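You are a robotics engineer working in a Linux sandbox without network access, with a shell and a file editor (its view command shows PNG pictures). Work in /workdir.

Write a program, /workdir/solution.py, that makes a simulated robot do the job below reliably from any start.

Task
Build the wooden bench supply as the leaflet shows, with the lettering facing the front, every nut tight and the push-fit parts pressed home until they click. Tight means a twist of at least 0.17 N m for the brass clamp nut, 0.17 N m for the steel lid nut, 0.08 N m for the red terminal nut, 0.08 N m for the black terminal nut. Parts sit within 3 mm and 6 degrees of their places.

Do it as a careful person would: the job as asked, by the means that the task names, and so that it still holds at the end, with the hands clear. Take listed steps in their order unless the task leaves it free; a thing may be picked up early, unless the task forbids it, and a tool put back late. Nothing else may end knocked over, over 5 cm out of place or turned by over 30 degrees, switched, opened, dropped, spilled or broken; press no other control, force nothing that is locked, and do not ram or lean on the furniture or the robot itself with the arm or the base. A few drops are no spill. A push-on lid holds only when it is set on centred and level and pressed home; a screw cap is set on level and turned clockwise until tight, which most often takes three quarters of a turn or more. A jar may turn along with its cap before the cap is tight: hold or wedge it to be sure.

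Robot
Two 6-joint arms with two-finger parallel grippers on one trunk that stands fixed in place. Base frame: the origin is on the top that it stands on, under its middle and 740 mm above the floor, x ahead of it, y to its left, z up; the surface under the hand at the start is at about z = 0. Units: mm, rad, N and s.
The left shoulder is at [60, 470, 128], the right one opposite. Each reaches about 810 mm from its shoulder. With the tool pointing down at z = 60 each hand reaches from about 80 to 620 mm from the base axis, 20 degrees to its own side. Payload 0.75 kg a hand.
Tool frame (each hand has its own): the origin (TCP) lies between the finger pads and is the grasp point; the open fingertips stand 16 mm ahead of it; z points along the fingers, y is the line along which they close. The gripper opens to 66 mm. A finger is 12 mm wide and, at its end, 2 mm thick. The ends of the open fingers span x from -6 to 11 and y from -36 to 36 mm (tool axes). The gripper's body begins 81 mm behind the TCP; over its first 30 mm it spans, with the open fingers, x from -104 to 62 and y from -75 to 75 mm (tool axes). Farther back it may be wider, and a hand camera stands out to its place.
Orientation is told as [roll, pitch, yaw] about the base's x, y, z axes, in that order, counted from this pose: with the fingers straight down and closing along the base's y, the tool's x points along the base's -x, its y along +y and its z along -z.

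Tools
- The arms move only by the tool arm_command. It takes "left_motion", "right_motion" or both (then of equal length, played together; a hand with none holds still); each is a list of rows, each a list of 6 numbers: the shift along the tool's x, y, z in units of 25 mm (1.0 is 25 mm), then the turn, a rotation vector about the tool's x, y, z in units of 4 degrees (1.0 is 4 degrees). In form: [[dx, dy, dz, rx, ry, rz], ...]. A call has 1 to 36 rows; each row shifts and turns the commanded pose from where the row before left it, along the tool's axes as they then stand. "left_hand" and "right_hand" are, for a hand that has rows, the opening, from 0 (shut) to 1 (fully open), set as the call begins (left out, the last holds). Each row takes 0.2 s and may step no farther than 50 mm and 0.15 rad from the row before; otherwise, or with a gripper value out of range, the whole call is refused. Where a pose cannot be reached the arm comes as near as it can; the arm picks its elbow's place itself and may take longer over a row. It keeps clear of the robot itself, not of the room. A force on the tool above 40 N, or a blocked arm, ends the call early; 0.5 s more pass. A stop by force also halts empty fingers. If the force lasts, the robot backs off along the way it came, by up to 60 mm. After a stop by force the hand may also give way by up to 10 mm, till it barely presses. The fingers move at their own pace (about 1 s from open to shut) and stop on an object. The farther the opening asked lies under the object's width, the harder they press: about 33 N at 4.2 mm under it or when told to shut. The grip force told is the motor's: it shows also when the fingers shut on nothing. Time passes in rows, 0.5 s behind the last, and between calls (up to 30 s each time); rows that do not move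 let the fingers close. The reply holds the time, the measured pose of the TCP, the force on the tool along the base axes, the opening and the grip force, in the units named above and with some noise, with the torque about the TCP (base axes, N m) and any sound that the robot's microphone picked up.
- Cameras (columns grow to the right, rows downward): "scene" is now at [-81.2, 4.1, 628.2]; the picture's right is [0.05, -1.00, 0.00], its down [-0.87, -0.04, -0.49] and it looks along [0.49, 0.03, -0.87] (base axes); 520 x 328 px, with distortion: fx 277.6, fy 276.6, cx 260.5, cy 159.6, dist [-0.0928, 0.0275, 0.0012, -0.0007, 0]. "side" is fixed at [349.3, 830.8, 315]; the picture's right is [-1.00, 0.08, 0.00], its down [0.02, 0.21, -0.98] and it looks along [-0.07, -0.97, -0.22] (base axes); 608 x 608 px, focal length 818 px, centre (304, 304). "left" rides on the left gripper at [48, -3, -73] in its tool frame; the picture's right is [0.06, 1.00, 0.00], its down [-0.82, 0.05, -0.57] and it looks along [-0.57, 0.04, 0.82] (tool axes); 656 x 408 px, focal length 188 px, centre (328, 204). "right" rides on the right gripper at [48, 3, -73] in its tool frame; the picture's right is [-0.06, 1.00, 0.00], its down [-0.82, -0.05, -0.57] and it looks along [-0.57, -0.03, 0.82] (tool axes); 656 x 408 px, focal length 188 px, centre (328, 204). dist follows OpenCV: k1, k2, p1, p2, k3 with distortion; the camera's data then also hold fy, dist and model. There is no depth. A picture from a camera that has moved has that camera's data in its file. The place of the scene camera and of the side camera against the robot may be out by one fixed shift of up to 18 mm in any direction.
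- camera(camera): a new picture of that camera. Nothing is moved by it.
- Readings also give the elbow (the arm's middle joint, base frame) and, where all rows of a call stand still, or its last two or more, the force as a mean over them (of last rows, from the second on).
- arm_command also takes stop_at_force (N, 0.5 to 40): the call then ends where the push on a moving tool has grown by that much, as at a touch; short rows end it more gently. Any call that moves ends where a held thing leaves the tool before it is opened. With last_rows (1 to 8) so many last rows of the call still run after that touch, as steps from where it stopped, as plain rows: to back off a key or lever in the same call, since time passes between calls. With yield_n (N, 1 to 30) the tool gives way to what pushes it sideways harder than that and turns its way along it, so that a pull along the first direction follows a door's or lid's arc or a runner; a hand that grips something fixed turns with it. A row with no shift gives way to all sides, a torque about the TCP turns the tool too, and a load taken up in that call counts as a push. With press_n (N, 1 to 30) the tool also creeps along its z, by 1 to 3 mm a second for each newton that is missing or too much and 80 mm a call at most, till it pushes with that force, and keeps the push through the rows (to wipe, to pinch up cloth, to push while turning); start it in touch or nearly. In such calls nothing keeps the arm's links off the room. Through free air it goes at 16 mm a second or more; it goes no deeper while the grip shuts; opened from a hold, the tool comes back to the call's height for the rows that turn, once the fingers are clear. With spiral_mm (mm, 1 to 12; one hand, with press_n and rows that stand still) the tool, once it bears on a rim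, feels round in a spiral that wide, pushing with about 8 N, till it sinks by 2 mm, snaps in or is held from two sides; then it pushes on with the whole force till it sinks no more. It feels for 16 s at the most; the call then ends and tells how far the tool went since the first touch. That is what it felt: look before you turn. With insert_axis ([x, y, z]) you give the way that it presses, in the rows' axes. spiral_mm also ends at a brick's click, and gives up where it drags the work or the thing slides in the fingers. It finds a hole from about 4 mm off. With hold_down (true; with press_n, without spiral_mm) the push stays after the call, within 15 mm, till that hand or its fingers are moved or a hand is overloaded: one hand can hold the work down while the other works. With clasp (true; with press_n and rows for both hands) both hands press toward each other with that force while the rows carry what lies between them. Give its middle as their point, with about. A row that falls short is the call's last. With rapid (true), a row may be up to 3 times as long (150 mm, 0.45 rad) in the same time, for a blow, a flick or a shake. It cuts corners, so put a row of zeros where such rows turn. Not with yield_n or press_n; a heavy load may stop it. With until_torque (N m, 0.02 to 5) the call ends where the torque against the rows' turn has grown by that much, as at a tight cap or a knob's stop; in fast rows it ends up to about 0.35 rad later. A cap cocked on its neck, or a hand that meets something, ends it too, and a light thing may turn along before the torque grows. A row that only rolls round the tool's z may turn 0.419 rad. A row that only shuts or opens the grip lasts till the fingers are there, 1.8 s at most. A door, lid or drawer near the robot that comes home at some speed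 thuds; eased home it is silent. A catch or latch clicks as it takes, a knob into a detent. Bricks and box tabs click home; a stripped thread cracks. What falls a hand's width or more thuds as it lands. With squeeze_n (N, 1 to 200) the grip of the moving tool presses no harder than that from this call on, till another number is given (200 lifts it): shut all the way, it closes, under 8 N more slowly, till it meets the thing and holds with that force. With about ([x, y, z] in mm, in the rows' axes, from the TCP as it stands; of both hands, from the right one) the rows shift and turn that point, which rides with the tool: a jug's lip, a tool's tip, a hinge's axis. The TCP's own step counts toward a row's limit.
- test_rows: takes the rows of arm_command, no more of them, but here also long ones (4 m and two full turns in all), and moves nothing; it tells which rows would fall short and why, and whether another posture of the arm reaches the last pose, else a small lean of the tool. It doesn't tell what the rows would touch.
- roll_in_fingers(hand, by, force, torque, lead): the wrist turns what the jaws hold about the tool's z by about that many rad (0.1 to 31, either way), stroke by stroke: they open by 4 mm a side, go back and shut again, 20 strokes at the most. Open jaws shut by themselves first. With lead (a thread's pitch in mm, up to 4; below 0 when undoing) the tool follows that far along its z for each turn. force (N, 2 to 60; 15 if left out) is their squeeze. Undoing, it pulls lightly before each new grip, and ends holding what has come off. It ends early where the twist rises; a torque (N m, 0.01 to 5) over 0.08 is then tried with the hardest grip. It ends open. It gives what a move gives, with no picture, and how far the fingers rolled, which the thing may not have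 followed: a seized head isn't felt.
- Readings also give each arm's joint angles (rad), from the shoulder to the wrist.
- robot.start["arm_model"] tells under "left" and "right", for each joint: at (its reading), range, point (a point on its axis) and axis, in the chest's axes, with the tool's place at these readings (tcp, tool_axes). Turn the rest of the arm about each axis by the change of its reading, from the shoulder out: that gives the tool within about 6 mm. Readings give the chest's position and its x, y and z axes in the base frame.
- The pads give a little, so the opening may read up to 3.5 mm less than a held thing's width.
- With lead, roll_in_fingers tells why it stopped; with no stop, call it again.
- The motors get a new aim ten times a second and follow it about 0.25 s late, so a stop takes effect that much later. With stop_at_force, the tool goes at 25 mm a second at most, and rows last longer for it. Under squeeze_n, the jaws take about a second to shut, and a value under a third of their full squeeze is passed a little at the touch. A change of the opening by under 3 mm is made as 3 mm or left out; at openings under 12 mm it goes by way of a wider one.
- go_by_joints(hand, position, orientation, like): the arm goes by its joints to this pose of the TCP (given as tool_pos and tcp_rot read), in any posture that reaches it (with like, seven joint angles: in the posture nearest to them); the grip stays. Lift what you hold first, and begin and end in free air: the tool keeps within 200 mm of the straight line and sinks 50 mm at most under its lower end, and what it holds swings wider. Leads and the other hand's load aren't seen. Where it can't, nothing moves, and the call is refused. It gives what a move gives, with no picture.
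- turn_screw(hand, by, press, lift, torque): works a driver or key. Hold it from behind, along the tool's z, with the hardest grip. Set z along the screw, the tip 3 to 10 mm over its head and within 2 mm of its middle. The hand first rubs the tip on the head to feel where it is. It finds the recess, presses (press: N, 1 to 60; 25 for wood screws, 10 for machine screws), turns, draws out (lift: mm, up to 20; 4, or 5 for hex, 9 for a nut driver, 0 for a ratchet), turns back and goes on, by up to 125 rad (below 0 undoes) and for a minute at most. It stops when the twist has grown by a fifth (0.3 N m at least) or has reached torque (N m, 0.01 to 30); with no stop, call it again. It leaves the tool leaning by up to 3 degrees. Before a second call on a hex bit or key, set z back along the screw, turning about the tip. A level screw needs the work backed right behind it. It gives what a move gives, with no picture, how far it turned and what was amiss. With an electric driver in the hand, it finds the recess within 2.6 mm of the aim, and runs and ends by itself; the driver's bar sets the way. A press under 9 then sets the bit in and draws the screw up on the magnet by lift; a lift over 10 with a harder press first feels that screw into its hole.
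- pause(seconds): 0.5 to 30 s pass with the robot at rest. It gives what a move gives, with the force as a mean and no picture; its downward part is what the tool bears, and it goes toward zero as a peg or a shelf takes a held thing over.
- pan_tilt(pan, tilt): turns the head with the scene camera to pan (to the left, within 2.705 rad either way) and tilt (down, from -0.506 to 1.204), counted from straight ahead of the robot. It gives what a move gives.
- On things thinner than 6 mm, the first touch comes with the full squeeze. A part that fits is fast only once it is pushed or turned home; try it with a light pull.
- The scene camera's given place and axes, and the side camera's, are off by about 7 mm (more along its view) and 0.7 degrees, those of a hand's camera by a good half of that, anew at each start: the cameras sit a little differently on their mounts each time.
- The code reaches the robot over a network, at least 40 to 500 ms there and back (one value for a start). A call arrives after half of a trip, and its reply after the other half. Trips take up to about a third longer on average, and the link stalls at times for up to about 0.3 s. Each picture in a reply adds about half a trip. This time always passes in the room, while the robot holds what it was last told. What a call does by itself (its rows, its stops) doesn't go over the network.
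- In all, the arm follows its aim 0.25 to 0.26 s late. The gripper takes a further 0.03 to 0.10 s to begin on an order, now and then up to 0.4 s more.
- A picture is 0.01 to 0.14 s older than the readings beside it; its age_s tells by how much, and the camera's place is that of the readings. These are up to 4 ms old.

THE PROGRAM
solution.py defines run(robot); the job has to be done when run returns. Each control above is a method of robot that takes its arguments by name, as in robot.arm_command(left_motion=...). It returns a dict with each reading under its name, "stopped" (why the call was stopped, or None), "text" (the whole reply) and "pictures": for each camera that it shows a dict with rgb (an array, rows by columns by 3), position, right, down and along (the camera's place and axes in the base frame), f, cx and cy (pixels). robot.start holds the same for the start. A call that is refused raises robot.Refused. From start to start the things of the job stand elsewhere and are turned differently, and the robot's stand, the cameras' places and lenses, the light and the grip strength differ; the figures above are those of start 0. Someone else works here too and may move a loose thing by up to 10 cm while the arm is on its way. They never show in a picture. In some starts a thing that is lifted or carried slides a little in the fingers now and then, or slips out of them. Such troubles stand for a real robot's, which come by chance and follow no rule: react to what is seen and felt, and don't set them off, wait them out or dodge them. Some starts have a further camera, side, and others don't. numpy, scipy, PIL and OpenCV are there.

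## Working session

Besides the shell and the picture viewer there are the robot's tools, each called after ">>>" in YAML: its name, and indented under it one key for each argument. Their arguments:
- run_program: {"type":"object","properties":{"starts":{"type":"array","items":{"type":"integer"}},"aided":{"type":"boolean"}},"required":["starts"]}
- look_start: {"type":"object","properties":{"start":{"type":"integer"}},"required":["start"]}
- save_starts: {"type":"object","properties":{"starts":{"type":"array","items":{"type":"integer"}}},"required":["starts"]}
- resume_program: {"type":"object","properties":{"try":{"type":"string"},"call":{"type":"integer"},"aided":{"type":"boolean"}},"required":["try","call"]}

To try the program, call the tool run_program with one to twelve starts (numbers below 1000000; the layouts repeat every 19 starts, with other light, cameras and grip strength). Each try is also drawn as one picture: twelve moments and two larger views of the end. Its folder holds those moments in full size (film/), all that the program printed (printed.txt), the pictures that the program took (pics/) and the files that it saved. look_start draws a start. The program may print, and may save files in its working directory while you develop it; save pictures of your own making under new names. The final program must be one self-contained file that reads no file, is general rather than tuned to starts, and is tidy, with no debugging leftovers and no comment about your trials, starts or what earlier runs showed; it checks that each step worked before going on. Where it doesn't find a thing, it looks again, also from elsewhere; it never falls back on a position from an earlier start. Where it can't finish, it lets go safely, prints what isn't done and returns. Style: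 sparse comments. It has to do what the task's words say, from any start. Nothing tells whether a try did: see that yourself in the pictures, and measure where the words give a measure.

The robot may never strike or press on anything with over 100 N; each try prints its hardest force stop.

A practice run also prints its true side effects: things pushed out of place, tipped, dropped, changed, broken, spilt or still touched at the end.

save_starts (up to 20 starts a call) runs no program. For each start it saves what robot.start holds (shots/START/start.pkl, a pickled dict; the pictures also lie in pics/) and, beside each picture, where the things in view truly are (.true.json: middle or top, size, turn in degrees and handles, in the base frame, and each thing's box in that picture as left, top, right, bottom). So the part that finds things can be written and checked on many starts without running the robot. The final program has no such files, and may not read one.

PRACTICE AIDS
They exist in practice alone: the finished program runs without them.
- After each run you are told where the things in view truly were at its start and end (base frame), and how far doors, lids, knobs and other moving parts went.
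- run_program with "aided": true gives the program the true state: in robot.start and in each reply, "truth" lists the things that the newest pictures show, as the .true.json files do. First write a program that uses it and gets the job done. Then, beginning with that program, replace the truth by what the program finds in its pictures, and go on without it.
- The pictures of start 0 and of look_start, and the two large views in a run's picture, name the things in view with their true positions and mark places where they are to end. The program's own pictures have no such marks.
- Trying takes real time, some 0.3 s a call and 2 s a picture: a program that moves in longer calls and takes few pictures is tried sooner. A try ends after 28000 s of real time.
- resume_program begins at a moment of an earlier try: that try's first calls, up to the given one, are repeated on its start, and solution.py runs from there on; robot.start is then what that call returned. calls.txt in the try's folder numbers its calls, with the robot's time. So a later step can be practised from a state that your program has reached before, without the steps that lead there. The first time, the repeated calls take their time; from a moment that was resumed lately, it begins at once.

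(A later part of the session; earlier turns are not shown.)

```bash
cd /workdir && cat src/f_find.py src/g_arm.py src/h_calib.py
```

```text
# ---------------------------------------------------------------- searching from above

AREA = (-30, 700, -560, 560)


class Mosaic:
    """Views blended into one picture of a level plane; rows run along x, columns along y."""

    def __init__(self, views, level, area=AREA, step=2.0):
        self.corner, self.step = np.array([area[0], area[2]], float), step
        x, y = np.mgrid[area[0]:area[1]:step, area[2]:area[3]:step]
        points = np.dstack([x, y, np.full_like(x, level)]).astype(np.float32)
        total, weights = np.zeros_like(points), np.full(x.shape, 1e-12, np.float32)
        for view in views:
            q = (points - view.pose[:3, 3].astype(np.float32)) @ view.pose[:3, :3].astype(np.float32)
            uv = view.pixels(q)
            height = view.pose[2, 3] - level
            weight = (height ** 2 / (q ** 2).sum(-1)) ** 8 * (200 / height) ** 4 * view.sees(uv)
            total += view.sample(uv) * weight[..., None]
            weights += weight
        self.rgb, self.seen = total / weights[..., None], weights > 1e-7
        self.maps = {}

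    def like(self, colour):
        if colour not in self.maps:
            self.maps[colour] = np.where(self.seen, likeness(self.rgb, colour), 0.3).astype(np.float32)
        return self.maps[colour]

    def search(self, shape, rest, yaws, count=3):
        """The best (score, pose) for a shape that lies in the pose rest, shifted and turned."""
        n = int(shape.radius / self.step) + 5
        grid = np.mgrid[-n:n + 1, -n:n + 1].reshape(2, -1).T * self.step
        best, turn = np.full(self.seen.shape, -np.inf, np.float32), np.zeros(self.seen.shape)
        for yaw in yaws:
            T = inv(spin(Z, yaw) @ rest)
            face = shape.cast(apply(T, (0, 0, 3000)), np.c_[grid, np.full(len(grid), -3000)] @ T[:3, :3].T)[1]
            face = face.reshape(2 * n + 1, -1)
            inside = face >= 0
            rim = cv2.dilate(inside.astype(np.uint8), np.ones((7, 7))) > cv2.dilate(inside.astype(np.uint8), np.ones((3, 3)))
            score, total = 0.0, 0.0
            for colour in np.unique(shape.colour[face[inside]]):
                mask = inside & (shape.colour[face] == colour)
                share = mask.sum() / inside.sum()
                kernel = mask / mask.sum() * share ** 0.5 - rim / rim.sum() * share ** 0.5 * 0.7
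                score = score + cv2.filter2D(self.like(colour), -1, kernel.astype(np.float32))
                total += share ** 0.5
            turn[score / total > best] = yaw
            best = np.maximum(best, score / total)
        found = []
        for _ in range(count):
            i, j = np.unravel_index(best.argmax(), best.shape)
            found.append((float(best[i, j]), shift(*(self.corner + self.step * np.array([i, j]))) @ spin(Z, turn[i, j]) @ rest))
            cv2.circle(best, (int(j), int(i)), max(n // 3, 4), -np.inf, -1)
        return found


def white_balance(views):
    """Channel gains that give the mat its usual colour."""
    mosaic = Mosaic(views, 0, step=6.0)
    rgb = mosaic.rgb[mosaic.seen]
    green = (rgb[:, 1] > 1.05 * rgb[:, 0]) & (rgb[:, 1] > 0.97 * rgb[:, 2]) & (rgb.min(1) > 50)
    return np.float32(LOOKS[MAT][1] / np.median(rgb[green], 0) if green.sum() > 50 else (1, 1, 1))
# ---------------------------------------------------------------- driving an arm

FRICTION = np.array([4.0, 12.0, 4.0, 2.0, 1.5, 3.0]) / 1000


class Trouble(Exception):
    """A step did not work out."""


class Link:
    """The robot and its newest readings."""

    def __init__(self, robot):
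        self.robot, self.reply, self.clicks = robot, robot.start, 0

    def call(self, control, **arguments):
        try:
            self.reply = getattr(self.robot, control)(**arguments)
        except self.robot.Refused as error:
            raise Trouble(f'{control} was refused: {error}')
        self.clicks += 'click' in self.reply['text']
        return self.reply

    def picture(self, camera):
        return self.robot.camera(camera=camera)['pictures'][camera]


class Arm:
    """One arm. Its poses are true ones: the readings plus the calibrated joint offsets."""

    def __init__(self, link, hand):
        self.link, self.hand = link, hand
        self.offsets, self.mount, self.gains = np.zeros(6), np.eye(4), np.ones(3)
        self.camera = inv(self.read_pose()) @ View(link.reply['pictures'][hand]).pose
        self.aim, self.held, self.width = self.reading(), None, 0.0

    def get(self, name):
        return np.array(self.link.reply[f'{self.hand}_{name}'])

    def read_pose(self):
        return frame(self.get('tool_pos'), Rotation.from_euler('xyz', self.get('tcp_rot')).as_matrix() @ DOWN)

    def reading(self):
        q = joints(self.hand, self.read_pose())
        return np.delete(self.get('joint angles'), 2) if q is None else q

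    @property
    def q(self):
        return self.reading() + self.offsets

    @property
    def pose(self):
        return forward(self.hand, self.q)

    @property
    def gap(self):
        return self.width if self.held else float(self.get('finger_gap'))

    def solve(self, T):
        if slack(self.hand, T) < -0.2:
            raise Trouble(f'the {self.hand} arm cannot reach {T[:3, 3].round()}')
        return joints(self.hand, T)

    def play(self, aims, **options):
        """Sends the motors through some joint aims, one row each; tells whether nothing stopped them."""
        aims = np.clip(aims, JOINT_LOW + 0.01, JOINT_HIGH - 0.01)
        aims = [q for a, b in zip([self.aim, *aims], aims) for q in self.leg(a, b, 48.0, 0.145)]
        for k in range(0, len(aims), 36):
            chain = [self.aim, *aims[k:k + 36]]
            poses = [forward(self.hand, q) for q in chain]
            steps = [inv(A) @ B for A, B in zip(poses, poses[1:])]
            rows = [[*(D[:3, 3] / 25), *(rotvec(D) / (4 * DEG))] for D in steps]
            reply = self.link.call('arm_command', **{f'{self.hand}_motion': np.array(rows).tolist()}, **options)
            self.aim = chain[-1]
            if reply['stopped']:
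                self.aim = self.reading()
                return False
        return True

    def follow(self, path, free=True, **options):
        """Takes the joints along a path, with each aim ahead by the joint's friction."""
        last, lead, aims = self.q, self.aim - self.reading(), []
        way = np.zeros(6)
        for q in path:
            moves = np.abs(q - last) > 0.0005 + 0.1 * FRICTION
            way, last = np.where(moves, np.sign(q - last), way), np.where(moves, q, last)
            aims.append(last - self.offsets + np.where(way == 0, lead, way * FRICTION))
        done = self.play(aims + aims[-1:], **options)
        if done and free:
            lead = self.aim - self.reading()
            self.aim -= np.where(way == 0, lead - np.clip(lead, -FRICTION, FRICTION), 0.8 * (lead - way * FRICTION))
        return done

    def leg(self, start, goal, mm, rad):
        """Joint angles from start to goal, in steps that shift and turn the tool by no more than this."""
        count, excess = 1, 1.0
        while excess >= 1:
            count = int(np.ceil(count * excess))
            path = np.linspace(start, goal, count + 1)
            frames = [forward(self.hand, q) for q in path]
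            steps = np.array([gap6(A, B) for A, B in zip(frames, frames[1:])])
            excess = max(norm(steps[:, :3], axis=1).max() / mm, norm(steps[:, 3:], axis=1).max() / rad,
                         np.abs(path[1] - path[0]).max() / (1.2 * rad)) + 1e-6
        return list(path[1:])

    def joint_path(self, poses, pace):
        goals = [self.solve(T) for T in poses]
        return [q for a, b in zip([self.q, *goals], goals) for q in self.leg(a, b, pace, 0.12)]

    def move(self, *poses, pace=36.0, **options):
        return self.follow(self.joint_path(poses, pace), **options)

    def line(self, T, pace=8.0, **options):
        start = self.pose
        way = gap6(start, T)
        count = int(max(norm(way[:3]) / pace, norm(way[3:]) / 0.1)) + 1
        return self.follow([self.solve(nudge(start, way * (k + 1) / count)) for k in range(count)], **options)

    def fine_step(self, T, point):
        """The step of the shoulder and the wrist that brings a point of the tool and its heading to pose T."""
        spot, q, which = shift(*point), self.q, [1, 3, 4, 5]
        for _ in range(2):
            here, J = forward(self.hand, q), jacobian(self.hand, q)[:, which]
            J = np.r_[J[:3] + np.cross(J[3:].T, here[:3, :3] @ point).T, J[5:]]
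            q[which] += np.linalg.solve(J, gap6(here @ spot, T @ spot)[[0, 1, 2, 5]])
        return q - self.q, -1 / J[2, 0]

    def close_in(self, T, point=(0, 0, 12), above=0.0, within=0.4, tries=6):
        """Comes down to some height over a pose, on the arc along which the shoulder alone reaches it."""
        q = self.solve(T)
        per_mm = self.fine_step(T, point)[1] * np.eye(6)[1]
        for _ in range(3):
            self.follow(self.leg(self.q, q - per_mm * (above + 5), 4.0, 0.1))
            if np.abs(self.fine_step(T, point)[0][3:5]).max() < 0.015:
                break
        for k in range(tries):
            step = self.fine_step(T, point)[0] - per_mm * above
            aside, high = 215 * norm(step[3:5]), step[1] / per_mm[1]
            if aside < within * (1 + 0.1 * k) and -1.2 < high < 0.8:
                break
            step[1] *= not -1.2 < high < 0.8
            self.follow([self.q + step])
        return 215 * norm(self.fine_step(T, point)[0][3:5])

    def dip(self, mm, **options):
        """Lowers the tool by the shoulder alone."""
        step = np.eye(6)[1] * mm / -jacobian(self.hand, self.q)[2, 1]
        return self.follow([self.q + step * k for k in np.linspace(0, 1, int(abs(mm) / 2) + 2)[1:]], free=False, **options)

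    def grip(self, gap, **options):
        self.play([self.aim], **{f'{self.hand}_hand': float(np.clip(gap / 66, 0, 1))}, **options)
        return float(self.get('finger_gap'))

    def look(self):
        view = View(self.link.picture(self.hand), self.gains)
        view.arm, view.gap = self, round(self.gap * 2) / 2
        view.reading = joints(self.hand, view.pose @ inv(self.camera))
        return self.locate(view)

    def locate(self, view):
        """Places a view by the present calibration and marks the fingers in it."""
        view.tool = forward(self.hand, view.reading + self.offsets)
        view.pose = view.tool @ self.mount @ self.camera
        view.hide([(fingers(view.gap), view.tool)])
        return view
# ---------------------------------------------------------------- calibration

CASE_VIEWS = [(280, 25, 0, 0), (230, 15, 0, -70), (275, 35, 20, -110), (260, 40, -20, -40), (215, 10, 0, 20),
              (260, 45, 15, 50), (240, 15, -20, 100), (250, 25, 20, 130), (230, 30, -15, 0)]


def eye_pose(hand, target, distance, outward, sideways, turn):
    """A tool pose whose camera sees a point just beyond the fingertips."""
    sight = unit([-0.35, 0, 0.94])
    R = rot(Z * heading(target - shoulder(hand)) * DEG) @ rot(-Y * outward * DEG) @ rot(X * SIDE[hand] * sideways * DEG)
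    R = R @ rot(Z * SIDE[hand] * turn * DEG) @ DOWN @ lean(sight, Z)
    return within_reach(hand, frame(target - R @ (sight * distance + (48, 0, -73)), R))


def whiten(precision, mm, degrees):
    """Weights for a fitted pose's error, allowing for what the fit does not model."""
    return np.linalg.cholesky(np.linalg.inv(4 * np.linalg.inv(precision) + np.linalg.inv(belief(mm, degrees)))).T


class Calibration:
    """Finds an arm's joint offsets and its camera's mount from views of its fingers and of the case."""

    SPREAD = np.array([0.025, 0.01, 0.01, 0.05, 0.035, 0.06, 4, 4, 4, 0.006, 0.006, 0.006])

    def __init__(self, arms, shape, pose):
        self.arms, self.shape = arms, shape
        self.x = np.r_[np.zeros(12 * len(arms)), pose[:2, 3], heading(pose[:3, 0])]
        self.first = self.x.copy()
        self.fingers, self.sightings = [], []

    @property
    def case(self):
        return shift(*self.x[-3:-1]) @ spin(Z, self.x[-1])

    def errors(self, x):
        case, each = shift(*x[-3:-1]) @ spin(Z, x[-1]), x[:-3].reshape(-1, 12)
        mounts = [nudge(np.eye(4), v[6:]) for v in each]
        out = [(x - self.first) / np.r_[np.tile(self.SPREAD, len(each)), 30, 30, 3]]
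        out += [W @ gap6(np.eye(4), mounts[k] @ T) for k, T, W in self.fingers]
        out += [W @ gap6(case, forward(self.arms[k].hand, q + each[k, :6]) @ mounts[k] @ T) for k, q, T, W in self.sightings]
        return np.concatenate(out)

    def solve(self):
        scale = np.r_[np.tile(self.SPREAD, len(self.arms)), 5, 5, 1]
        self.x = least_squares(self.errors, self.x, loss='soft_l1', x_scale=scale, ftol=1e-4).x
        for arm, v in zip(self.arms, self.x[:-3].reshape(-1, 12)):
            arm.offsets, arm.mount = v[:6], nudge(np.eye(4), v[6:])

    def see_fingers(self, arm):
        fits = []
        for gap in (12, 38, 66):
            arm.grip(gap)
            view = arm.look()
            view.pose, view.blind = arm.camera, 0 * view.blind
            tries = [Fit(fingers(view.gap), [view], shift(*d), belief(4, 0.5), spans=(12, 6, 3, 2), anchor=np.eye(4))
                     for d in (0 * Z, 5 * X, -5 * X, 5 * Y, -5 * Y)]
            fits += [f for f in [max(tries, key=lambda f: f.score)] if f.score > 0.6]
        if fits:
            precision = sum(f.precision for f in fits)
            mean = np.linalg.solve(precision, sum(f.precision @ gap6(np.eye(4), f.pose) for f in fits))
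            self.fingers.append((self.arms.index(arm), nudge(np.eye(4), mean), whiten(precision, 0.5, 0.2)))
            self.solve()

    def see_case(self, view):
        fit = Fit(self.shape, [view], self.case, belief(15, 5), spans=(8, 4, 2))
        if fit.score < 0.45:
            x, y, yaw = self.x[-3:]
            mosaic = Mosaic([view], 20, (x - 190, x + 190, y - 190, y + 190), 3.0)
            guess = mosaic.search(self.shape, np.eye(4), yaw + np.arange(-16, 17, 4), 1)[0][1]
            tries = [Fit(self.shape, [view], guess @ shift(z=dz), belief(15, 5), spans=(12, 8, 4, 2)) for dz in (0, -12, 12)]
            fit = max(fit, *tries, key=lambda f: f.score)
        if fit.score > 0.38:
            seen = view.arm.camera @ inv(view.pose) @ fit.pose
            self.sightings.append((self.arms.index(view.arm), view.reading, seen, whiten(fit.precision, 0.5, 0.15)))
            self.solve()

    def sound(self):
        """Whether enough views of each arm agree."""
        misfit = np.abs(self.errors(self.x)[len(self.x) + 6 * len(self.fingers):]).reshape(-1, 6).max(1, initial=0)
        good = [s[0] for s, e in zip(self.sightings, misfit) if e < 4]
        return all(good.count(k) >= 6 for k in range(len(self.arms)))


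def home(hand):
    return tool((200, -SIDE[hand] * 390, 230), SIDE[hand] * 40)


def calibrate(link, arms, shape):
    """Calibrates both arms; returns the case's pose and the views that were taken."""
    for arm in arms:
        arm.move(home(arm.hand))
        arm.gains = arm.gains * white_balance([arm.look()])
    for tilt in (1.0, 0.85, 1.15):
        link.call('pan_tilt', pan=0.0, tilt=tilt)
        scene = View(link.picture('scene'))
        scene.rgb *= white_balance([scene])
        guesses = Mosaic([scene], 20, step=4.0).search(shape, np.eye(4), range(0, 360, 8), 4)
        fit = max((Fit(shape, [scene], T, belief(10, (1, 1, 5)), spans=(5, 3, 2), spacing=1.5) for _, T in guesses),
                  key=lambda f: f.score)
        if fit.score < 0.25:
            continue
        calibration, views = Calibration(arms, shape, fit.pose), []
        for arm in arms:
            calibration.see_fingers(arm)
            for place in CASE_VIEWS:
                T = eye_pose(arm.hand, apply(calibration.case, (0, 0, 30)), *place)
                if slack(arm.hand, T) > 0:
                    arm.move(T)
                    views.append(arm.look())
                    calibration.see_case(views[-1])
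            arm.move(home(arm.hand))
        if calibration.sound():
            return calibration.case, [view.arm.locate(view) for view in views]
    raise Trouble('the case was not found')
```

```bash
cd /workdir && cat src/i_kit.py src/j_world.py src/k_plan.py src/m_job.py xdev.py xskill.py e4.py e5.py show.py build.py; cat resume.txt; ls runs
```

```text
# ---------------------------------------------------------------- the parts and their places

ROUND = [rot(Z * a * DEG) @ Y for a in range(0, 180, 15)]
ANY_TURN = range(0, 360, 15)


class Thing:
    """A shape with a pose that rides on a parent: another thing, an arm, or none for the table."""

    def __init__(self, name, solids):
        self.name, self.shape = name, Shape(solids)
        self.parent, self.local = None, None

    @property
    def pose(self):
        return self.local if self.parent is None else self.parent.pose @ self.local

    @pose.setter
    def pose(self, T):
        self.local = T if self.parent is None else inv(self.parent.pose) @ T

    def attach(self, parent, local=None):
        self.local = (self.pose if parent is None else inv(parent.pose) @ self.pose) if local is None else local
        self.parent = parent


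class Part(Thing):
    """A part with its seat on a host.

    way: how it is fixed; entry: how far above the seat it first meets the host; turns: the turns that fit.
    A pinch is (point, closing axes, width); the low ones leave the top free for the other hand.
    """

    def __init__(self, name, solids, host, seat, way, entry, pinches, turns=(0,), low=(), torque=0.0):
        super().__init__(name, solids)
        self.host, self.seat, self.way, self.entry = host, shift(*seat), way, entry
        self.pinches, self.turns, self.low, self.torque = pinches, turns, low, torque
        self.done = False


def round_part(name, solids, host, seat, way, entry, height, **more):
    width = 2 * max(norm(s.low[:, :2], axis=1).mean() for s in solids) - 0.2
    return Part(name, solids, host, seat, way, entry, [((0, 0, height), ROUND, width)], ANY_TURN, **more)


def kit():
    """The case and its parts, in the leaflet's order."""
    case = Thing('case', case_solids())
    board = Part('board', board_solids(), case, (0, -36, 20.6), 'set', 6, [((0, -11, 8), [X], 9.6), ((0, -11, 10), [Y], 15.4)])
    lid = Part('lid', lid_solids(), case, (0, 0, 74), 'set', 21, [((x, 34.5, 22), [Y], 11.5) for x in (0, -10, 10)])
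    edge = [((x, 0, 50), [Y], 3) for x in (0, -20, 20)]
    parts = [
        round_part('transformer', transformer_solids(), case, (0, 42, 13), 'set', 42, 20),
        round_part('disc', disc_solids(), case, (0, 42, 43), 'set', 14, 3),
        round_part('brass nut', nut_solids(12, 16, BRASS), case, (0, 42, 47), 'screw', 10, 10.5, torque=0.17),
        board,
        Part('heat sink', sink_solids(), board, (24, 0, 0), 'push', 5, [((0, 2, 23), [X], 32)], low=[((0, 1, 7), [X], 32)]),
        Part('capacitor', capacitor_solids(), board, (-22, 0, 0), 'push', 5, [((0, 0, 23), ROUND, 22)], low=[((0, 0, 7), ROUND, 22)]),
        Part('back panel', [box(-69.5, 69.5, -1.5, 1.5, 0, 60, BLACK)], case, (0, 79, 10), 'set', 60, edge, (0, 180)),
        Part('front panel', [box(-69.5, 69.5, -1.5, 1.5, 0, 60, CREAM)], case, (0, -79, 10), 'set', 60, edge),
        lid,
        *(round_part('lid nut', nut_solids(11, 15, STEEL), lid, (54 * k, 62, 0), 'screw', 17, 10.5, torque=0.17) for k in SIDES),
        Part('voltmeter', voltmeter_solids(), lid, (-35.65, -12, 0), 'push', 14, [((0, 0, 6), [Y], 29.8), ((0, 0, 6), [X], 48.6)]),
        Part('outlet', plug_solids((11.8, 8, 8), (9.9, 6, 12), BLUE), lid, (8, -12, 0), 'push', 12,
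             [((0, 0, 6), [Y], 16), ((0, 0, 6), [X], 23.6)], (0, 180), low=[((0, 0, -7), [X], 19.8)]),
        Part('switch', switch_solids(), lid, (43.85, -12, 0), 'push', 12, [((0, 0, 6), [X], 16), ((0, 0, 6), [Y], 22)],
             low=[((0, 0, -7), [Y], 19)]),
        round_part('red nut', nut_solids(7.5, 13, RED), lid, (-48, -58, 3.8), 'screw', 10, 9, torque=0.08),
        round_part('black nut', nut_solids(7.5, 13, BLACK), lid, (-8, -58, 3.8), 'screw', 10, 9, torque=0.08),
        round_part('knob', [rod(0, 0, 11, 0, 17, WHITE)], lid, (44, -58, 2), 'push', 12, 11)]
    return case, parts
# ---------------------------------------------------------------- clearance and paths

@functools.lru_cache(None)
def hand_points(gap):
    """Points on the gripper, and the berth that each one needs."""
    points = np.r_[fingers(gap).skin(3.0), gripper_body().skin(9.0)]
    return points, 0.4 + 0.04 * (16.5 - points[:, 2])


class World:
    """What is known of the things on the table."""

    def __init__(self):
        self.case, self.parts = kit()
        self.rack, self.stand = Thing('rack', rack_solids()), Thing('stand', stand_solids())
        self.stand.pose = np.eye(4)
        self.things = [self.case, *self.parts, self.rack, self.stand]

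    def placed(self, *without):
        """(shape, pose) of every thing whose place is known and that no hand holds."""
        return [(t.shape, t.pose) for t in self.things
                if t.local is not None and t not in without and not isinstance(t.parent, Arm)]

    @staticmethod
    def rooms(points, berth, obstacles):
        """The spare room between some points and the table and each obstacle."""
        middle = (points.min(0) + points.max(0)) / 2
        reach = norm(points - middle, axis=1).max() + 15
        return np.array([(points[:, 2] - berth).min()] + [
            (shape.distance(apply(inv(T), points), 15.0) - berth).min()
            for shape, T in obstacles if norm(apply(T, shape.middle) - middle) < reach + shape.radius])

    def hand_rooms(self, T, gap, obstacles, held=None):
        points, berth = hand_points(round(gap))
        if held:
            skin = apply(held.local, held.shape.skin(5.0))
            points, berth = np.r_[points, skin], np.r_[berth, np.full(len(skin), 2.0)]
        return self.rooms(apply(T, points), berth, obstacles)

    def route(self, arm, goal):
        """Poses that lead an arm to the goal clear of everything."""
        obstacles, start = self.placed(), arm.pose

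        def room(T):
            return self.hand_rooms(T, arm.gap, obstacles, arm.held).min()

        ends = [(T[:3, 3], room(T)) for T in (start, goal)]
        for rise in (None, 0, 40, 80, 130):
            level = max(start[2, 3], goal[2, 3]) + (rise or 0)
            via = [] if rise is None else [within_reach(arm.hand, raised(T, level - T[2, 3]))
                                           for T in (start, goal) if level > T[2, 3] + 1]
            if all(slack(arm.hand, T) > -0.1 for T in via):
                poses = (forward(arm.hand, q) for q in arm.joint_path(via + [goal], 16.0))
                if all(room(T) > min(8, *(r - 1 + 0.05 * norm(T[:3, 3] - p) for p, r in ends)) for T in poses):
                    break
        return via + [goal]
# ---------------------------------------------------------------- choosing grips

LEANS = (0, 7, -7, 14, -14, 21, -21, 28, -28, 35, -35, 42, -42)
SPARE = 13


class Grip:
    """A way to hold a part: the tool's pose in the part's frame, the width held, and a cost."""

    def __init__(self, point, axis, approach, width, cost, pad):
        R = np.c_[np.cross(axis, approach), axis, approach]
        self.pose, self.width, self.cost = frame(point - R @ (pad, 0, 12), R), width, cost
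        self.opening = min(width + SPARE, 66)


def grips(part, pinches, down=-Z, leans=LEANS):
    """Grips that come from the direction down, in the part's frame, leaning about their closing axis."""
    pad = 0.0 if part.way == 'screw' else 2.0
    found = []
    for rank, (point, axes, width) in enumerate(pinches):
        for axis in (sign * a for a in axes for sign in SIDES if abs(a @ down) < 0.35):
            straight = unit(down - (down @ axis) * axis)
            found += [Grip(np.array(point, float), axis, rot(axis * a * DEG) @ straight, width,
                           0.7 * rank + 0.1 * abs(a) + 3 * abs(axis @ down), pad) for a in leans]
    return found


def seat_grips(part):
    return grips(part, part.pinches, leans=(0,) if part.way == 'screw' else LEANS[:-2])


def reach_cost(hand, T, rise=25, roll=0.0):
    """What it costs an arm to work at a pose and above it; infinite out of reach."""
    least = min(slack(hand, T), slack(hand, raised(T, rise)))
    return np.inf if least < 0 else 10 * max(0.15 - least, 0) + 0.2 * abs(joints(hand, T)[5] - roll)


def cheapest(options, more):
    """The option of least cost among (cost, ...), where more(option) adds a slow part to the cost."""
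    best, least = None, np.inf
    for option in sorted(options, key=lambda o: o[0]):
        if option[0] >= least:
            break
        cost = option[0] + more(*option[1:])
        if cost < least:
            best, least = option[1:], cost
    return least, best


class Planner:
    def __init__(self, world, arms):
        self.world, self.arms = world, arms

    def crowding(self, part, P, grip, opening):
        """The cost of coming down on a part at pose P with a grip; infinite if the hand would hit something."""
        obstacles, cost = self.world.placed(part) + [(part.shape, P)], 0.0
        for rise in (0, 12, 30, 60):
            rooms = self.world.hand_rooms(raised(P @ grip.pose, rise), opening, obstacles)
            if rooms.min() < 0:
                return np.inf
            cost = max(cost, 0.06 * (np.maximum(5 - rooms, 0) ** 2).sum())
        return cost

    def pick_cost(self, part, grip, P=None):
        return self.crowding(part, part.pose if P is None else P, grip, grip.opening)

    def seat_options(self, arm, part, grip):
        seats = [part.host.pose @ part.seat @ spin(Z, turn) for turn in part.turns]
        roll = -2.7 * SIDE[arm.hand] * (part.way == 'screw')
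        return [(reach_cost(arm.hand, S @ grip.pose, part.entry + 12, roll), turn) for S, turn in zip(seats, part.turns)]

    def seating(self, arm, part, grip):
        """The cost of seating a part held with a grip, and the best turn."""
        def crowding(turn):
            S = part.host.pose @ part.seat @ spin(Z, turn)
            return self.crowding(part, raised(S, 3 if part.name == 'disc' else 0), grip, grip.width + 9)
        return cheapest(self.seat_options(arm, part, grip), crowding)

    def direct(self, part, P=None, arms=None):
        """The best (arm, grip) that takes a part from where it stands straight to its seat."""
        P = part.pose if P is None else P
        if tilt_of(P[:3, 2]) > 30:
            return np.inf, None
        options = [(grip.cost + reach_cost(arm.hand, P @ grip.pose), arm, grip) for arm in arms or self.arms for grip in seat_grips(part)]

        def more(arm, grip):
            cost = self.seating(arm, part, grip)[0]
            return cost + self.pick_cost(part, grip, P) if cost < np.inf else cost
        return cheapest(options, more)
# ---------------------------------------------------------------- handling parts

class Job:
    def __init__(self, robot):
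        self.link, self.world = Link(robot), World()
        self.arms = [Arm(self.link, hand) for hand in SIDE]
        self.planner = Planner(self.world, self.arms)

    def go(self, arm, goal):
        if not arm.move(*self.world.route(arm, goal)):
            raise Trouble(f'the {arm.hand} arm was stopped on its way')

    def park(self, arm):
        if norm(gap6(arm.pose, home(arm.hand))[:3]) > 30:
            self.go(arm, home(arm.hand))

    def use(self, arm):
        self.park(self.arms[1 - self.arms.index(arm)])

    def look_around(self, arm, T, rise, count=1):
        """Views from beside a working pose, and a last one from straight above it."""
        views, obstacles = [], self.world.placed()
        flat = lean(T[:3, 2], -Z) @ T[:3, :3]
        for more, aside in itertools.product((15, 45, 80), ((-40, 45), (-40, -45), (-55, 0), (-25, 70), (-25, -70), (55, 0))):
            eye = frame(T[:3, 3] + flat[:, :2] @ aside + Z * (rise + more), T)
            if len(views) < count and slack(arm.hand, eye) > 0 and self.world.hand_rooms(eye, arm.gap, obstacles, arm.held).min() > 5:
                self.go(arm, eye)
                views.append(arm.look())
        self.go(arm, within_reach(arm.hand, raised(T, rise)))
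        return views + [arm.look()]

    def fit(self, thing, views, prior, spans=(8, 4, 2), guess=None):
        others = self.world.placed(thing) + [(a.held.shape, a.held.pose) for a in self.arms if a.held not in (None, thing)]
        guess = thing.pose if guess is None else guess
        near = [(s, T) for s, T in others if norm(apply(T, s.middle) - guess[:3, 3]) < s.radius + thing.shape.radius + 80]
        return Fit(thing.shape, views, guess, prior, near, spans, thing.pose)

    def measure(self, thing, views, mm=4, degrees=(2, 2, 5)):
        guesses = [shift(*d) @ thing.pose for d in (0 * Z, 5 * X, -5 * X, 5 * Y, -5 * Y, 5 * Z, -5 * Z)]
        fit = max((self.fit(thing, views, belief(mm, degrees), guess=g) for g in guesses), key=lambda f: f.score)
        thing.pose = fit.pose
        return fit

    def height_over(self, part, T):
        """How far above a working pose the fingertips clear the part."""
        return apply(part.pose, part.shape.corners)[:, 2].max() - apply(T, (0, 0, 16.5))[2]

    def pick(self, arm, part, grip):
        T = part.pose @ grip.pose
        arm.grip(grip.opening)
        arm.move(raised(T, self.height_over(part, T) + 5), pace=10.0)
        arm.line(raised(T, 8), 4.0)
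        arm.close_in(T, within=0.6, tries=4)
        gap = arm.grip(0)
        arm.held, arm.width = part, grip.width
        part.attach(arm)
        centred = part.local @ grip.pose @ (0, 0, 12, 1)
        part.local = shift(y=-centred[1]) @ frame(centred[:3]) @ frame(R=lean(part.local[:3, :3] @ grip.pose[:3, 1], Y)) @ frame(-centred[:3]) @ part.local
        arm.line(raised(arm.pose, 25), 5.0)
        return gap

    def check_hold(self, arm, view):
        part = arm.held
        part.local = local = part.local.copy()
        fit = Fit(part.shape, [view], view.tool @ local, belief((1.5, 0.3, 0.7), (1, 3, 1), view.tool), spans=(6, 3, 2))
        part.local = inv(view.tool) @ fit.pose
        return fit
np.set_printoptions(precision=1,suppress=True,linewidth=200)
import pickle,os,re,time
NAMES={'transformer':'ring transformer','disc':'steel clamp disc','brass nut':'brass clamp nut','board':'green regulator board','heat sink':'finned heat sink','capacitor':'blue smoothing capacitor','back panel':'black back panel','front panel':'cream front panel','lid':'plywood supply lid','lid nut':'steel lid nut','voltmeter':'black panel voltmeter','outlet':'blue charging outlet','switch':'red rocker switch','knob':'white voltage knob','case':'plywood supply case'}
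def pack(v,tag):
    return dict(tag=tag,h=v.arm.hand,png=cv2.imencode('.png',np.clip(v.rgb/v.arm.gains,0,255).round().astype(np.uint8))[1],gains=v.arm.gains,pose=v.pose,tool=v.tool,gap=v.gap,f=v.f,centre=v.centre)
def g6(A,B): return gap6(A,B)*[1,1,1,1/DEG,1/DEG,1/DEG]
class Spy:
    def __init__(s,robot,n=0): s.r,s.n,s.start,s.Refused,s.truth,s.log=robot,n,robot.start,robot.Refused,robot.start.get('truth',[]),open('log.txt','w');s.rec=open('rec.pkl','wb')
    def __getattr__(s,k):
        def f(**a):
            s.n+=1;r=getattr(s.r,k)(**a)
            if k!='camera': pickle.dump((s.n,k,a,{x:y for x,y in r.items() if x not in('pictures','truth','text')}),s.rec);s.rec.flush()
            if r.get('truth'): s.truth=r['truth']
            if k!='camera': s.log.write(f"#{s.n} {k} { {x:(len(y) if x.endswith('motion') else y) for x,y in a.items()} }\n{r['text']}\n");s.log.flush()
            return r
        return f
def extra(r): return ' | '.join(l for l in r['text'].split('\n') if not re.match(r'(time_s|left[_ ]|right[_ ]|chest|head pan)',l))
def note(*a):
    with open('notes.txt','a') as f: print(*a,file=f)
SHOTS=[0]
def shot(name,views,items,size=330):
    ims=[]
    for view in views:
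        uvs=[view.project(apply(T,Outline(view,s,T,(),1.5).points)) for s,T in items]
        u=uvs[0] if len(uvs[0]) else np.array([[0,0],view.size]);c=(u.min(0)+u.max(0))/2;r=max((u.max(0)-u.min(0)).max()/2+14,30);k=size/2/r
        im=cv2.warpAffine(np.clip(view.rgb[...,::-1],0,255).astype(np.uint8),np.array([[-k,0,size/2+c[0]*k],[0,-k,size/2+c[1]*k]]),(size,size),flags=cv2.INTER_CUBIC)
        for j,uv in enumerate(uvs):
            for p in np.rint((c-uv)*k+size/2).astype(int):
                if 0<=p.min() and p.max()<size: im[p[1],p[0]]=[(0,255,255),(255,0,255),(255,255,0)][j%3]
        for col,w in(((0,0,0),3),((255,255,255),1)): cv2.putText(im,name,(3,14),0,.45,col,w)
        ims.append(im)
    SHOTS[0]+=1;os.makedirs('o',exist_ok=True);cv2.imwrite(f'o/{SHOTS[0]:03d}_{name.split()[0]}.png',np.hstack(ims))
def save(job,tag):
    ids={id(t):k for k,t in enumerate(job.world.things+job.arms)}
    pickle.dump(dict(n=job.link.robot.n,arms=[{k:v for k,v in vars(a).items() if k not in('link','held')} for a in job.arms],held=[ids.get(id(a.held)) for a in job.arms],
        things=[(t.local,ids.get(id(t.parent)),getattr(t,'done',0)) for t in job.world.things]),open(f'ck_{tag}.pkl','wb'));print('ck',tag,job.link.robot.n)
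def restore(robot,path):
    d=pickle.load(open(path,'rb'));spy=Spy(robot,d['n']);spy.start=dict(robot.start,pictures={h:spy.camera(camera=h)['pictures'][h] for h in SIDE})
    if 'left_tool_pos' not in spy.start: spy.start=dict(spy.pause(seconds=.5),pictures=spy.start['pictures'])
    job=Job(spy);allt=job.world.things+job.arms
    for a,v,h in zip(job.arms,d['arms'],d['held']): vars(a).update(v);a.held=None if h is None else allt[h]
    for t,(l,p,done) in zip(job.world.things,d['things']): t.local,t.parent,t.done=l,None if p is None else allt[p],done
    return job
def tpose(t): return shift(*t['centre'][:2])@spin(Z,t['yaw'])
def from_truth(job,tr):
    W=job.world;tr=list(tr)
    for p in W.parts:
        t=next((t for t in tr if t['name']==NAMES.get(p.name)),None)
        if t is None: continue
        tr.remove(t);T=tpose(t)@shift(z=t['foot_top_z'][0])
        p.pose=T@{'board':shift(z=1.6),'lid':shift(z=7),'voltmeter':shift(z=14),'heat sink':shift(z=9)@spin(X,103)@shift(z=-12.5),'capacitor':shift(0,12.5,11)@spin(X,90),
          'switch':shift(z=7.7)@spin(Y,-82),'outlet':shift(0,-2,7.8)@spin(X,79)}.get(p.name,np.eye(4))
        if p.name=='front panel': W.rack.pose=tpose(t)
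def true_in_case(job,name):
    r=job.link.robot;r.camera(camera='scene');c=[t for t in r.truth if t['name']==NAMES['case']][0]
    return [(apply(inv(tpose(c)),t['centre']).round(1).tolist(),'yaw',round(wrap(t['yaw']-c['yaw'])),'tilt',t['tilt'],t['foot_top_z']) for t in r.truth if t['name']==NAMES[name]],c['centre'][:2],c['yaw']
def begin(robot):
    if os.path.exists('/workdir/resume.txt'): return restore(robot,open('/workdir/resume.txt').read().strip())
    job=Job(Spy(robot));W=job.world
    W.case.pose,V=calibrate(job.link,job.arms,W.case.shape)
    for a in job.arms: a.gains=a.gains*white_balance([v for v in V if v.arm is a])
    from_truth(job,robot.start['truth']);save(job,'cal');return job
def part(job,name,k=0): return [p for p in job.world.parts if p.name==name][k]
def fetch(job,p):
    cost,(arm,grip)=job.planner.direct(p);job.use(arm);arm.grip(66);P0=p.pose
    T=p.pose@grip.pose;V=job.look_around(arm,T,job.height_over(p,T)+20);F=job.measure(p,V,degrees=(2,2,.1 if len(p.turns)>2 else 5))
    shot(p.name+' pick %.2f'%F.score,V,[(p.shape,p.pose)])
    print(p.name,arm.hand,'cost %.1f score %.2f'%(cost,F.score),'moved',g6(P0,p.pose))
    gap=job.pick(arm,p,grip);L=p.local;v=arm.look();F=job.check_hold(arm,v);shot(p.name+' held %.2f'%F.score,[v],[(p.shape,v.tool@p.local)])
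    print('  gap',gap,'held %.2f'%F.score,g6(L,p.local),'vs plan',g6(inv(grip.pose),p.local))
    return arm,grip
def present(job,arm,p,grip):
    W=job.world;_,(turn,)=job.planner.seating(arm,p,grip)
    goal=lambda:p.host.pose@p.seat@spin(Z,turn)@inv(p.local)
    V=job.look_around(arm,goal(),p.entry+15);H=p.host.pose
    for v in V: v.hide([(fingers(v.gap),v.tool),(p.shape,v.tool@p.local)])
    F=job.fit(p.host,V,belief(4,(1,1,3)));p.host.pose=F.pose;shot(p.name+' host %.2f'%F.score,V,[(p.host.shape,p.host.pose)])
    v=arm.look();L=p.local;G=job.check_hold(arm,v)
    print('  host %.2f'%F.score,g6(H,F.pose),'held %.2f'%G.score,g6(L,p.local))
    T=goal();arm.line(raised(T,p.entry+10),4.0);n=job.link.robot.n;e=arm.close_in(raised(T,p.entry),p.local[:3,3],2.5);print('  close_in %.2f'%e,job.link.robot.n-n,err(arm,p,T))
    shot(p.name+' over',[arm.look()],[(p.shape,p.pose),(p.host.shape,p.host.pose)])
    return T
def err(arm,p,T): return g6(T@p.local,p.pose)
def release(job,arm,p):
    arm.grip(arm.width+9);arm.held=None;p.attach(p.host,p.seat);arm.line(raised(arm.pose,30),6.0)
def state(job,arm,p,T,tag): print('  ',tag,err(arm,p,T),'F',arm.get('ft_force'),'M',arm.get('wrist_torque')*100,arm.get('finger_gap'),extra(job.link.reply))
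def run(robot):
    job=begin(robot);l,r=job.arms;S=[]
    def side(a,tag,c,places):
        for d,o,sd,t in places:
            T=eye_pose(a.hand,np.array(c,float),d,o,sd,t)
            if slack(a.hand,T)>0 and job.world.hand_rooms(T,66,job.world.placed()).min()>3: job.go(a,T);S.append(pack(a.look(),tag))
            else: print('skip',tag,o,sd)
    for n in('transformer','disc'):
        p=part(job,n);arm,grip=fetch(job,p);T=present(job,arm,p,grip)
        for k in range(2): arm.dip(4);state(job,arm,p,T,'dip')
        arm.line(raised(T,2 if n=='disc' else -1),3.0,free=False);state(job,arm,p,T,'down')
        release(job,arm,p);print(true_in_case(job,n));save(job,n)
    p=part(job,'brass nut');arm,grip=fetch(job,p);T=present(job,arm,p,grip)
    o=job.arms[1-job.arms.index(arm)];side(o,'side',p.pose[:3,3],[(200,50,0,0),(200,65,-20,0),(220,60,20,0)]);job.park(o);pickle.dump(S,open('views.pkl','wb'))
    for k in range(3): arm.dip(3);state(job,arm,p,T,'dip')
    save(job,'nut');pickle.dump(T,open('T.pkl','wb'))
    for k in range(6):
        arm.play([arm.aim+np.eye(6)[5]*SIDE[arm.hand]*.85]*2);state(job,arm,p,T,'roll')
    print(true_in_case(job,'brass nut'))
def run(robot):
    job=Job(Spy(robot));a=job.arms[1];h=a.hand;a.grip(0);out=[]
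    T=tool((130,-150,60),75);a.move(raised(T,120),T)
    def rec(tag):
        r=job.link.reply;out.append((tag,a.aim.copy(),a.reading(),np.delete(r[h+'_joint angles'],2),np.array(r.get(h+'_mean force',r[h+'_ft_force'])),np.array(r[h+'_wrist_torque']),r['time_s']))
    for j,step in((3,.0015),(4,.0015),(2,.002),(1,.003),(0,.002)):
        for s in [1]*14+[-1]*20+[1]*6:
            a.play([a.aim+np.eye(6)[j]*s*step]*4);rec(j)
    a.move(raised(T,-38));rec('t')
    for k in range(14):
        a.play([a.aim+np.eye(6)[1]*.015]*4);rec('p')
    for k in range(3):
        a.play([a.aim-np.eye(6)[1]*.07]*4);rec('p')
    pickle.dump(out,open('out.pkl','wb'))
    a.move(raised(T,-40));a.play([a.aim]*15,press_n=15);print(a.pose[:3,3],a.get('ft_force'),extra(job.link.reply))
    for k in range(2): job.link.call('pause',seconds=1);print(a.pose[:3,3],a.get('ft_force'))
    a.move(T);print(g6(T,a.pose))
import sys,glob,cv2,numpy as np
# show.py run pattern... : overlays of a run side by side
run=sorted(glob.glob('/workdir/runs/*'+sys.argv[1]))[-1];size=260
fs=sorted({f for p in sys.argv[2:] or [''] for f in glob.glob(f'{run}/o/*{p}*')})
t=[]
for f in fs:
    im=cv2.imread(f);h=im.shape[0];t+=[cv2.resize(im[:,k:k+h],(size,size),interpolation=cv2.INTER_AREA) for k in range(0,im.shape[1],h)]
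n=min(6,len(t));t+=[t[0]*0]*(-len(t)%n)
cv2.imwrite('/workdir/v/a.png',np.vstack([np.hstack(t[k:k+n]) for k in range(0,len(t),n)]));print(len(fs))
import glob,sys
def source(upto='z'):
    return '\n\n'.join(open(f).read() for f in sorted(glob.glob('/workdir/src/*.py')) if f.split('/')[-1][0]<=upto)
if __name__=='__main__':
    open('/workdir/solution.py','w').write('\n\n'.join([source()]+[open(f).read() for f in sys.argv[1:]]))
/workdir/runs/015_start7/ck_cal.pkl
002_start1
003_start0
004_start0
005_start0
006_start0
007_start0
007_start16
008_start0
009_start0
010_start0
011_start0
012_start10
012_start13
012_start16
012_start2
012_start3
012_start8
013_start15
013_start7
014_start8
015_start13
015_start7
016_start7
017_start7
018_start7
```

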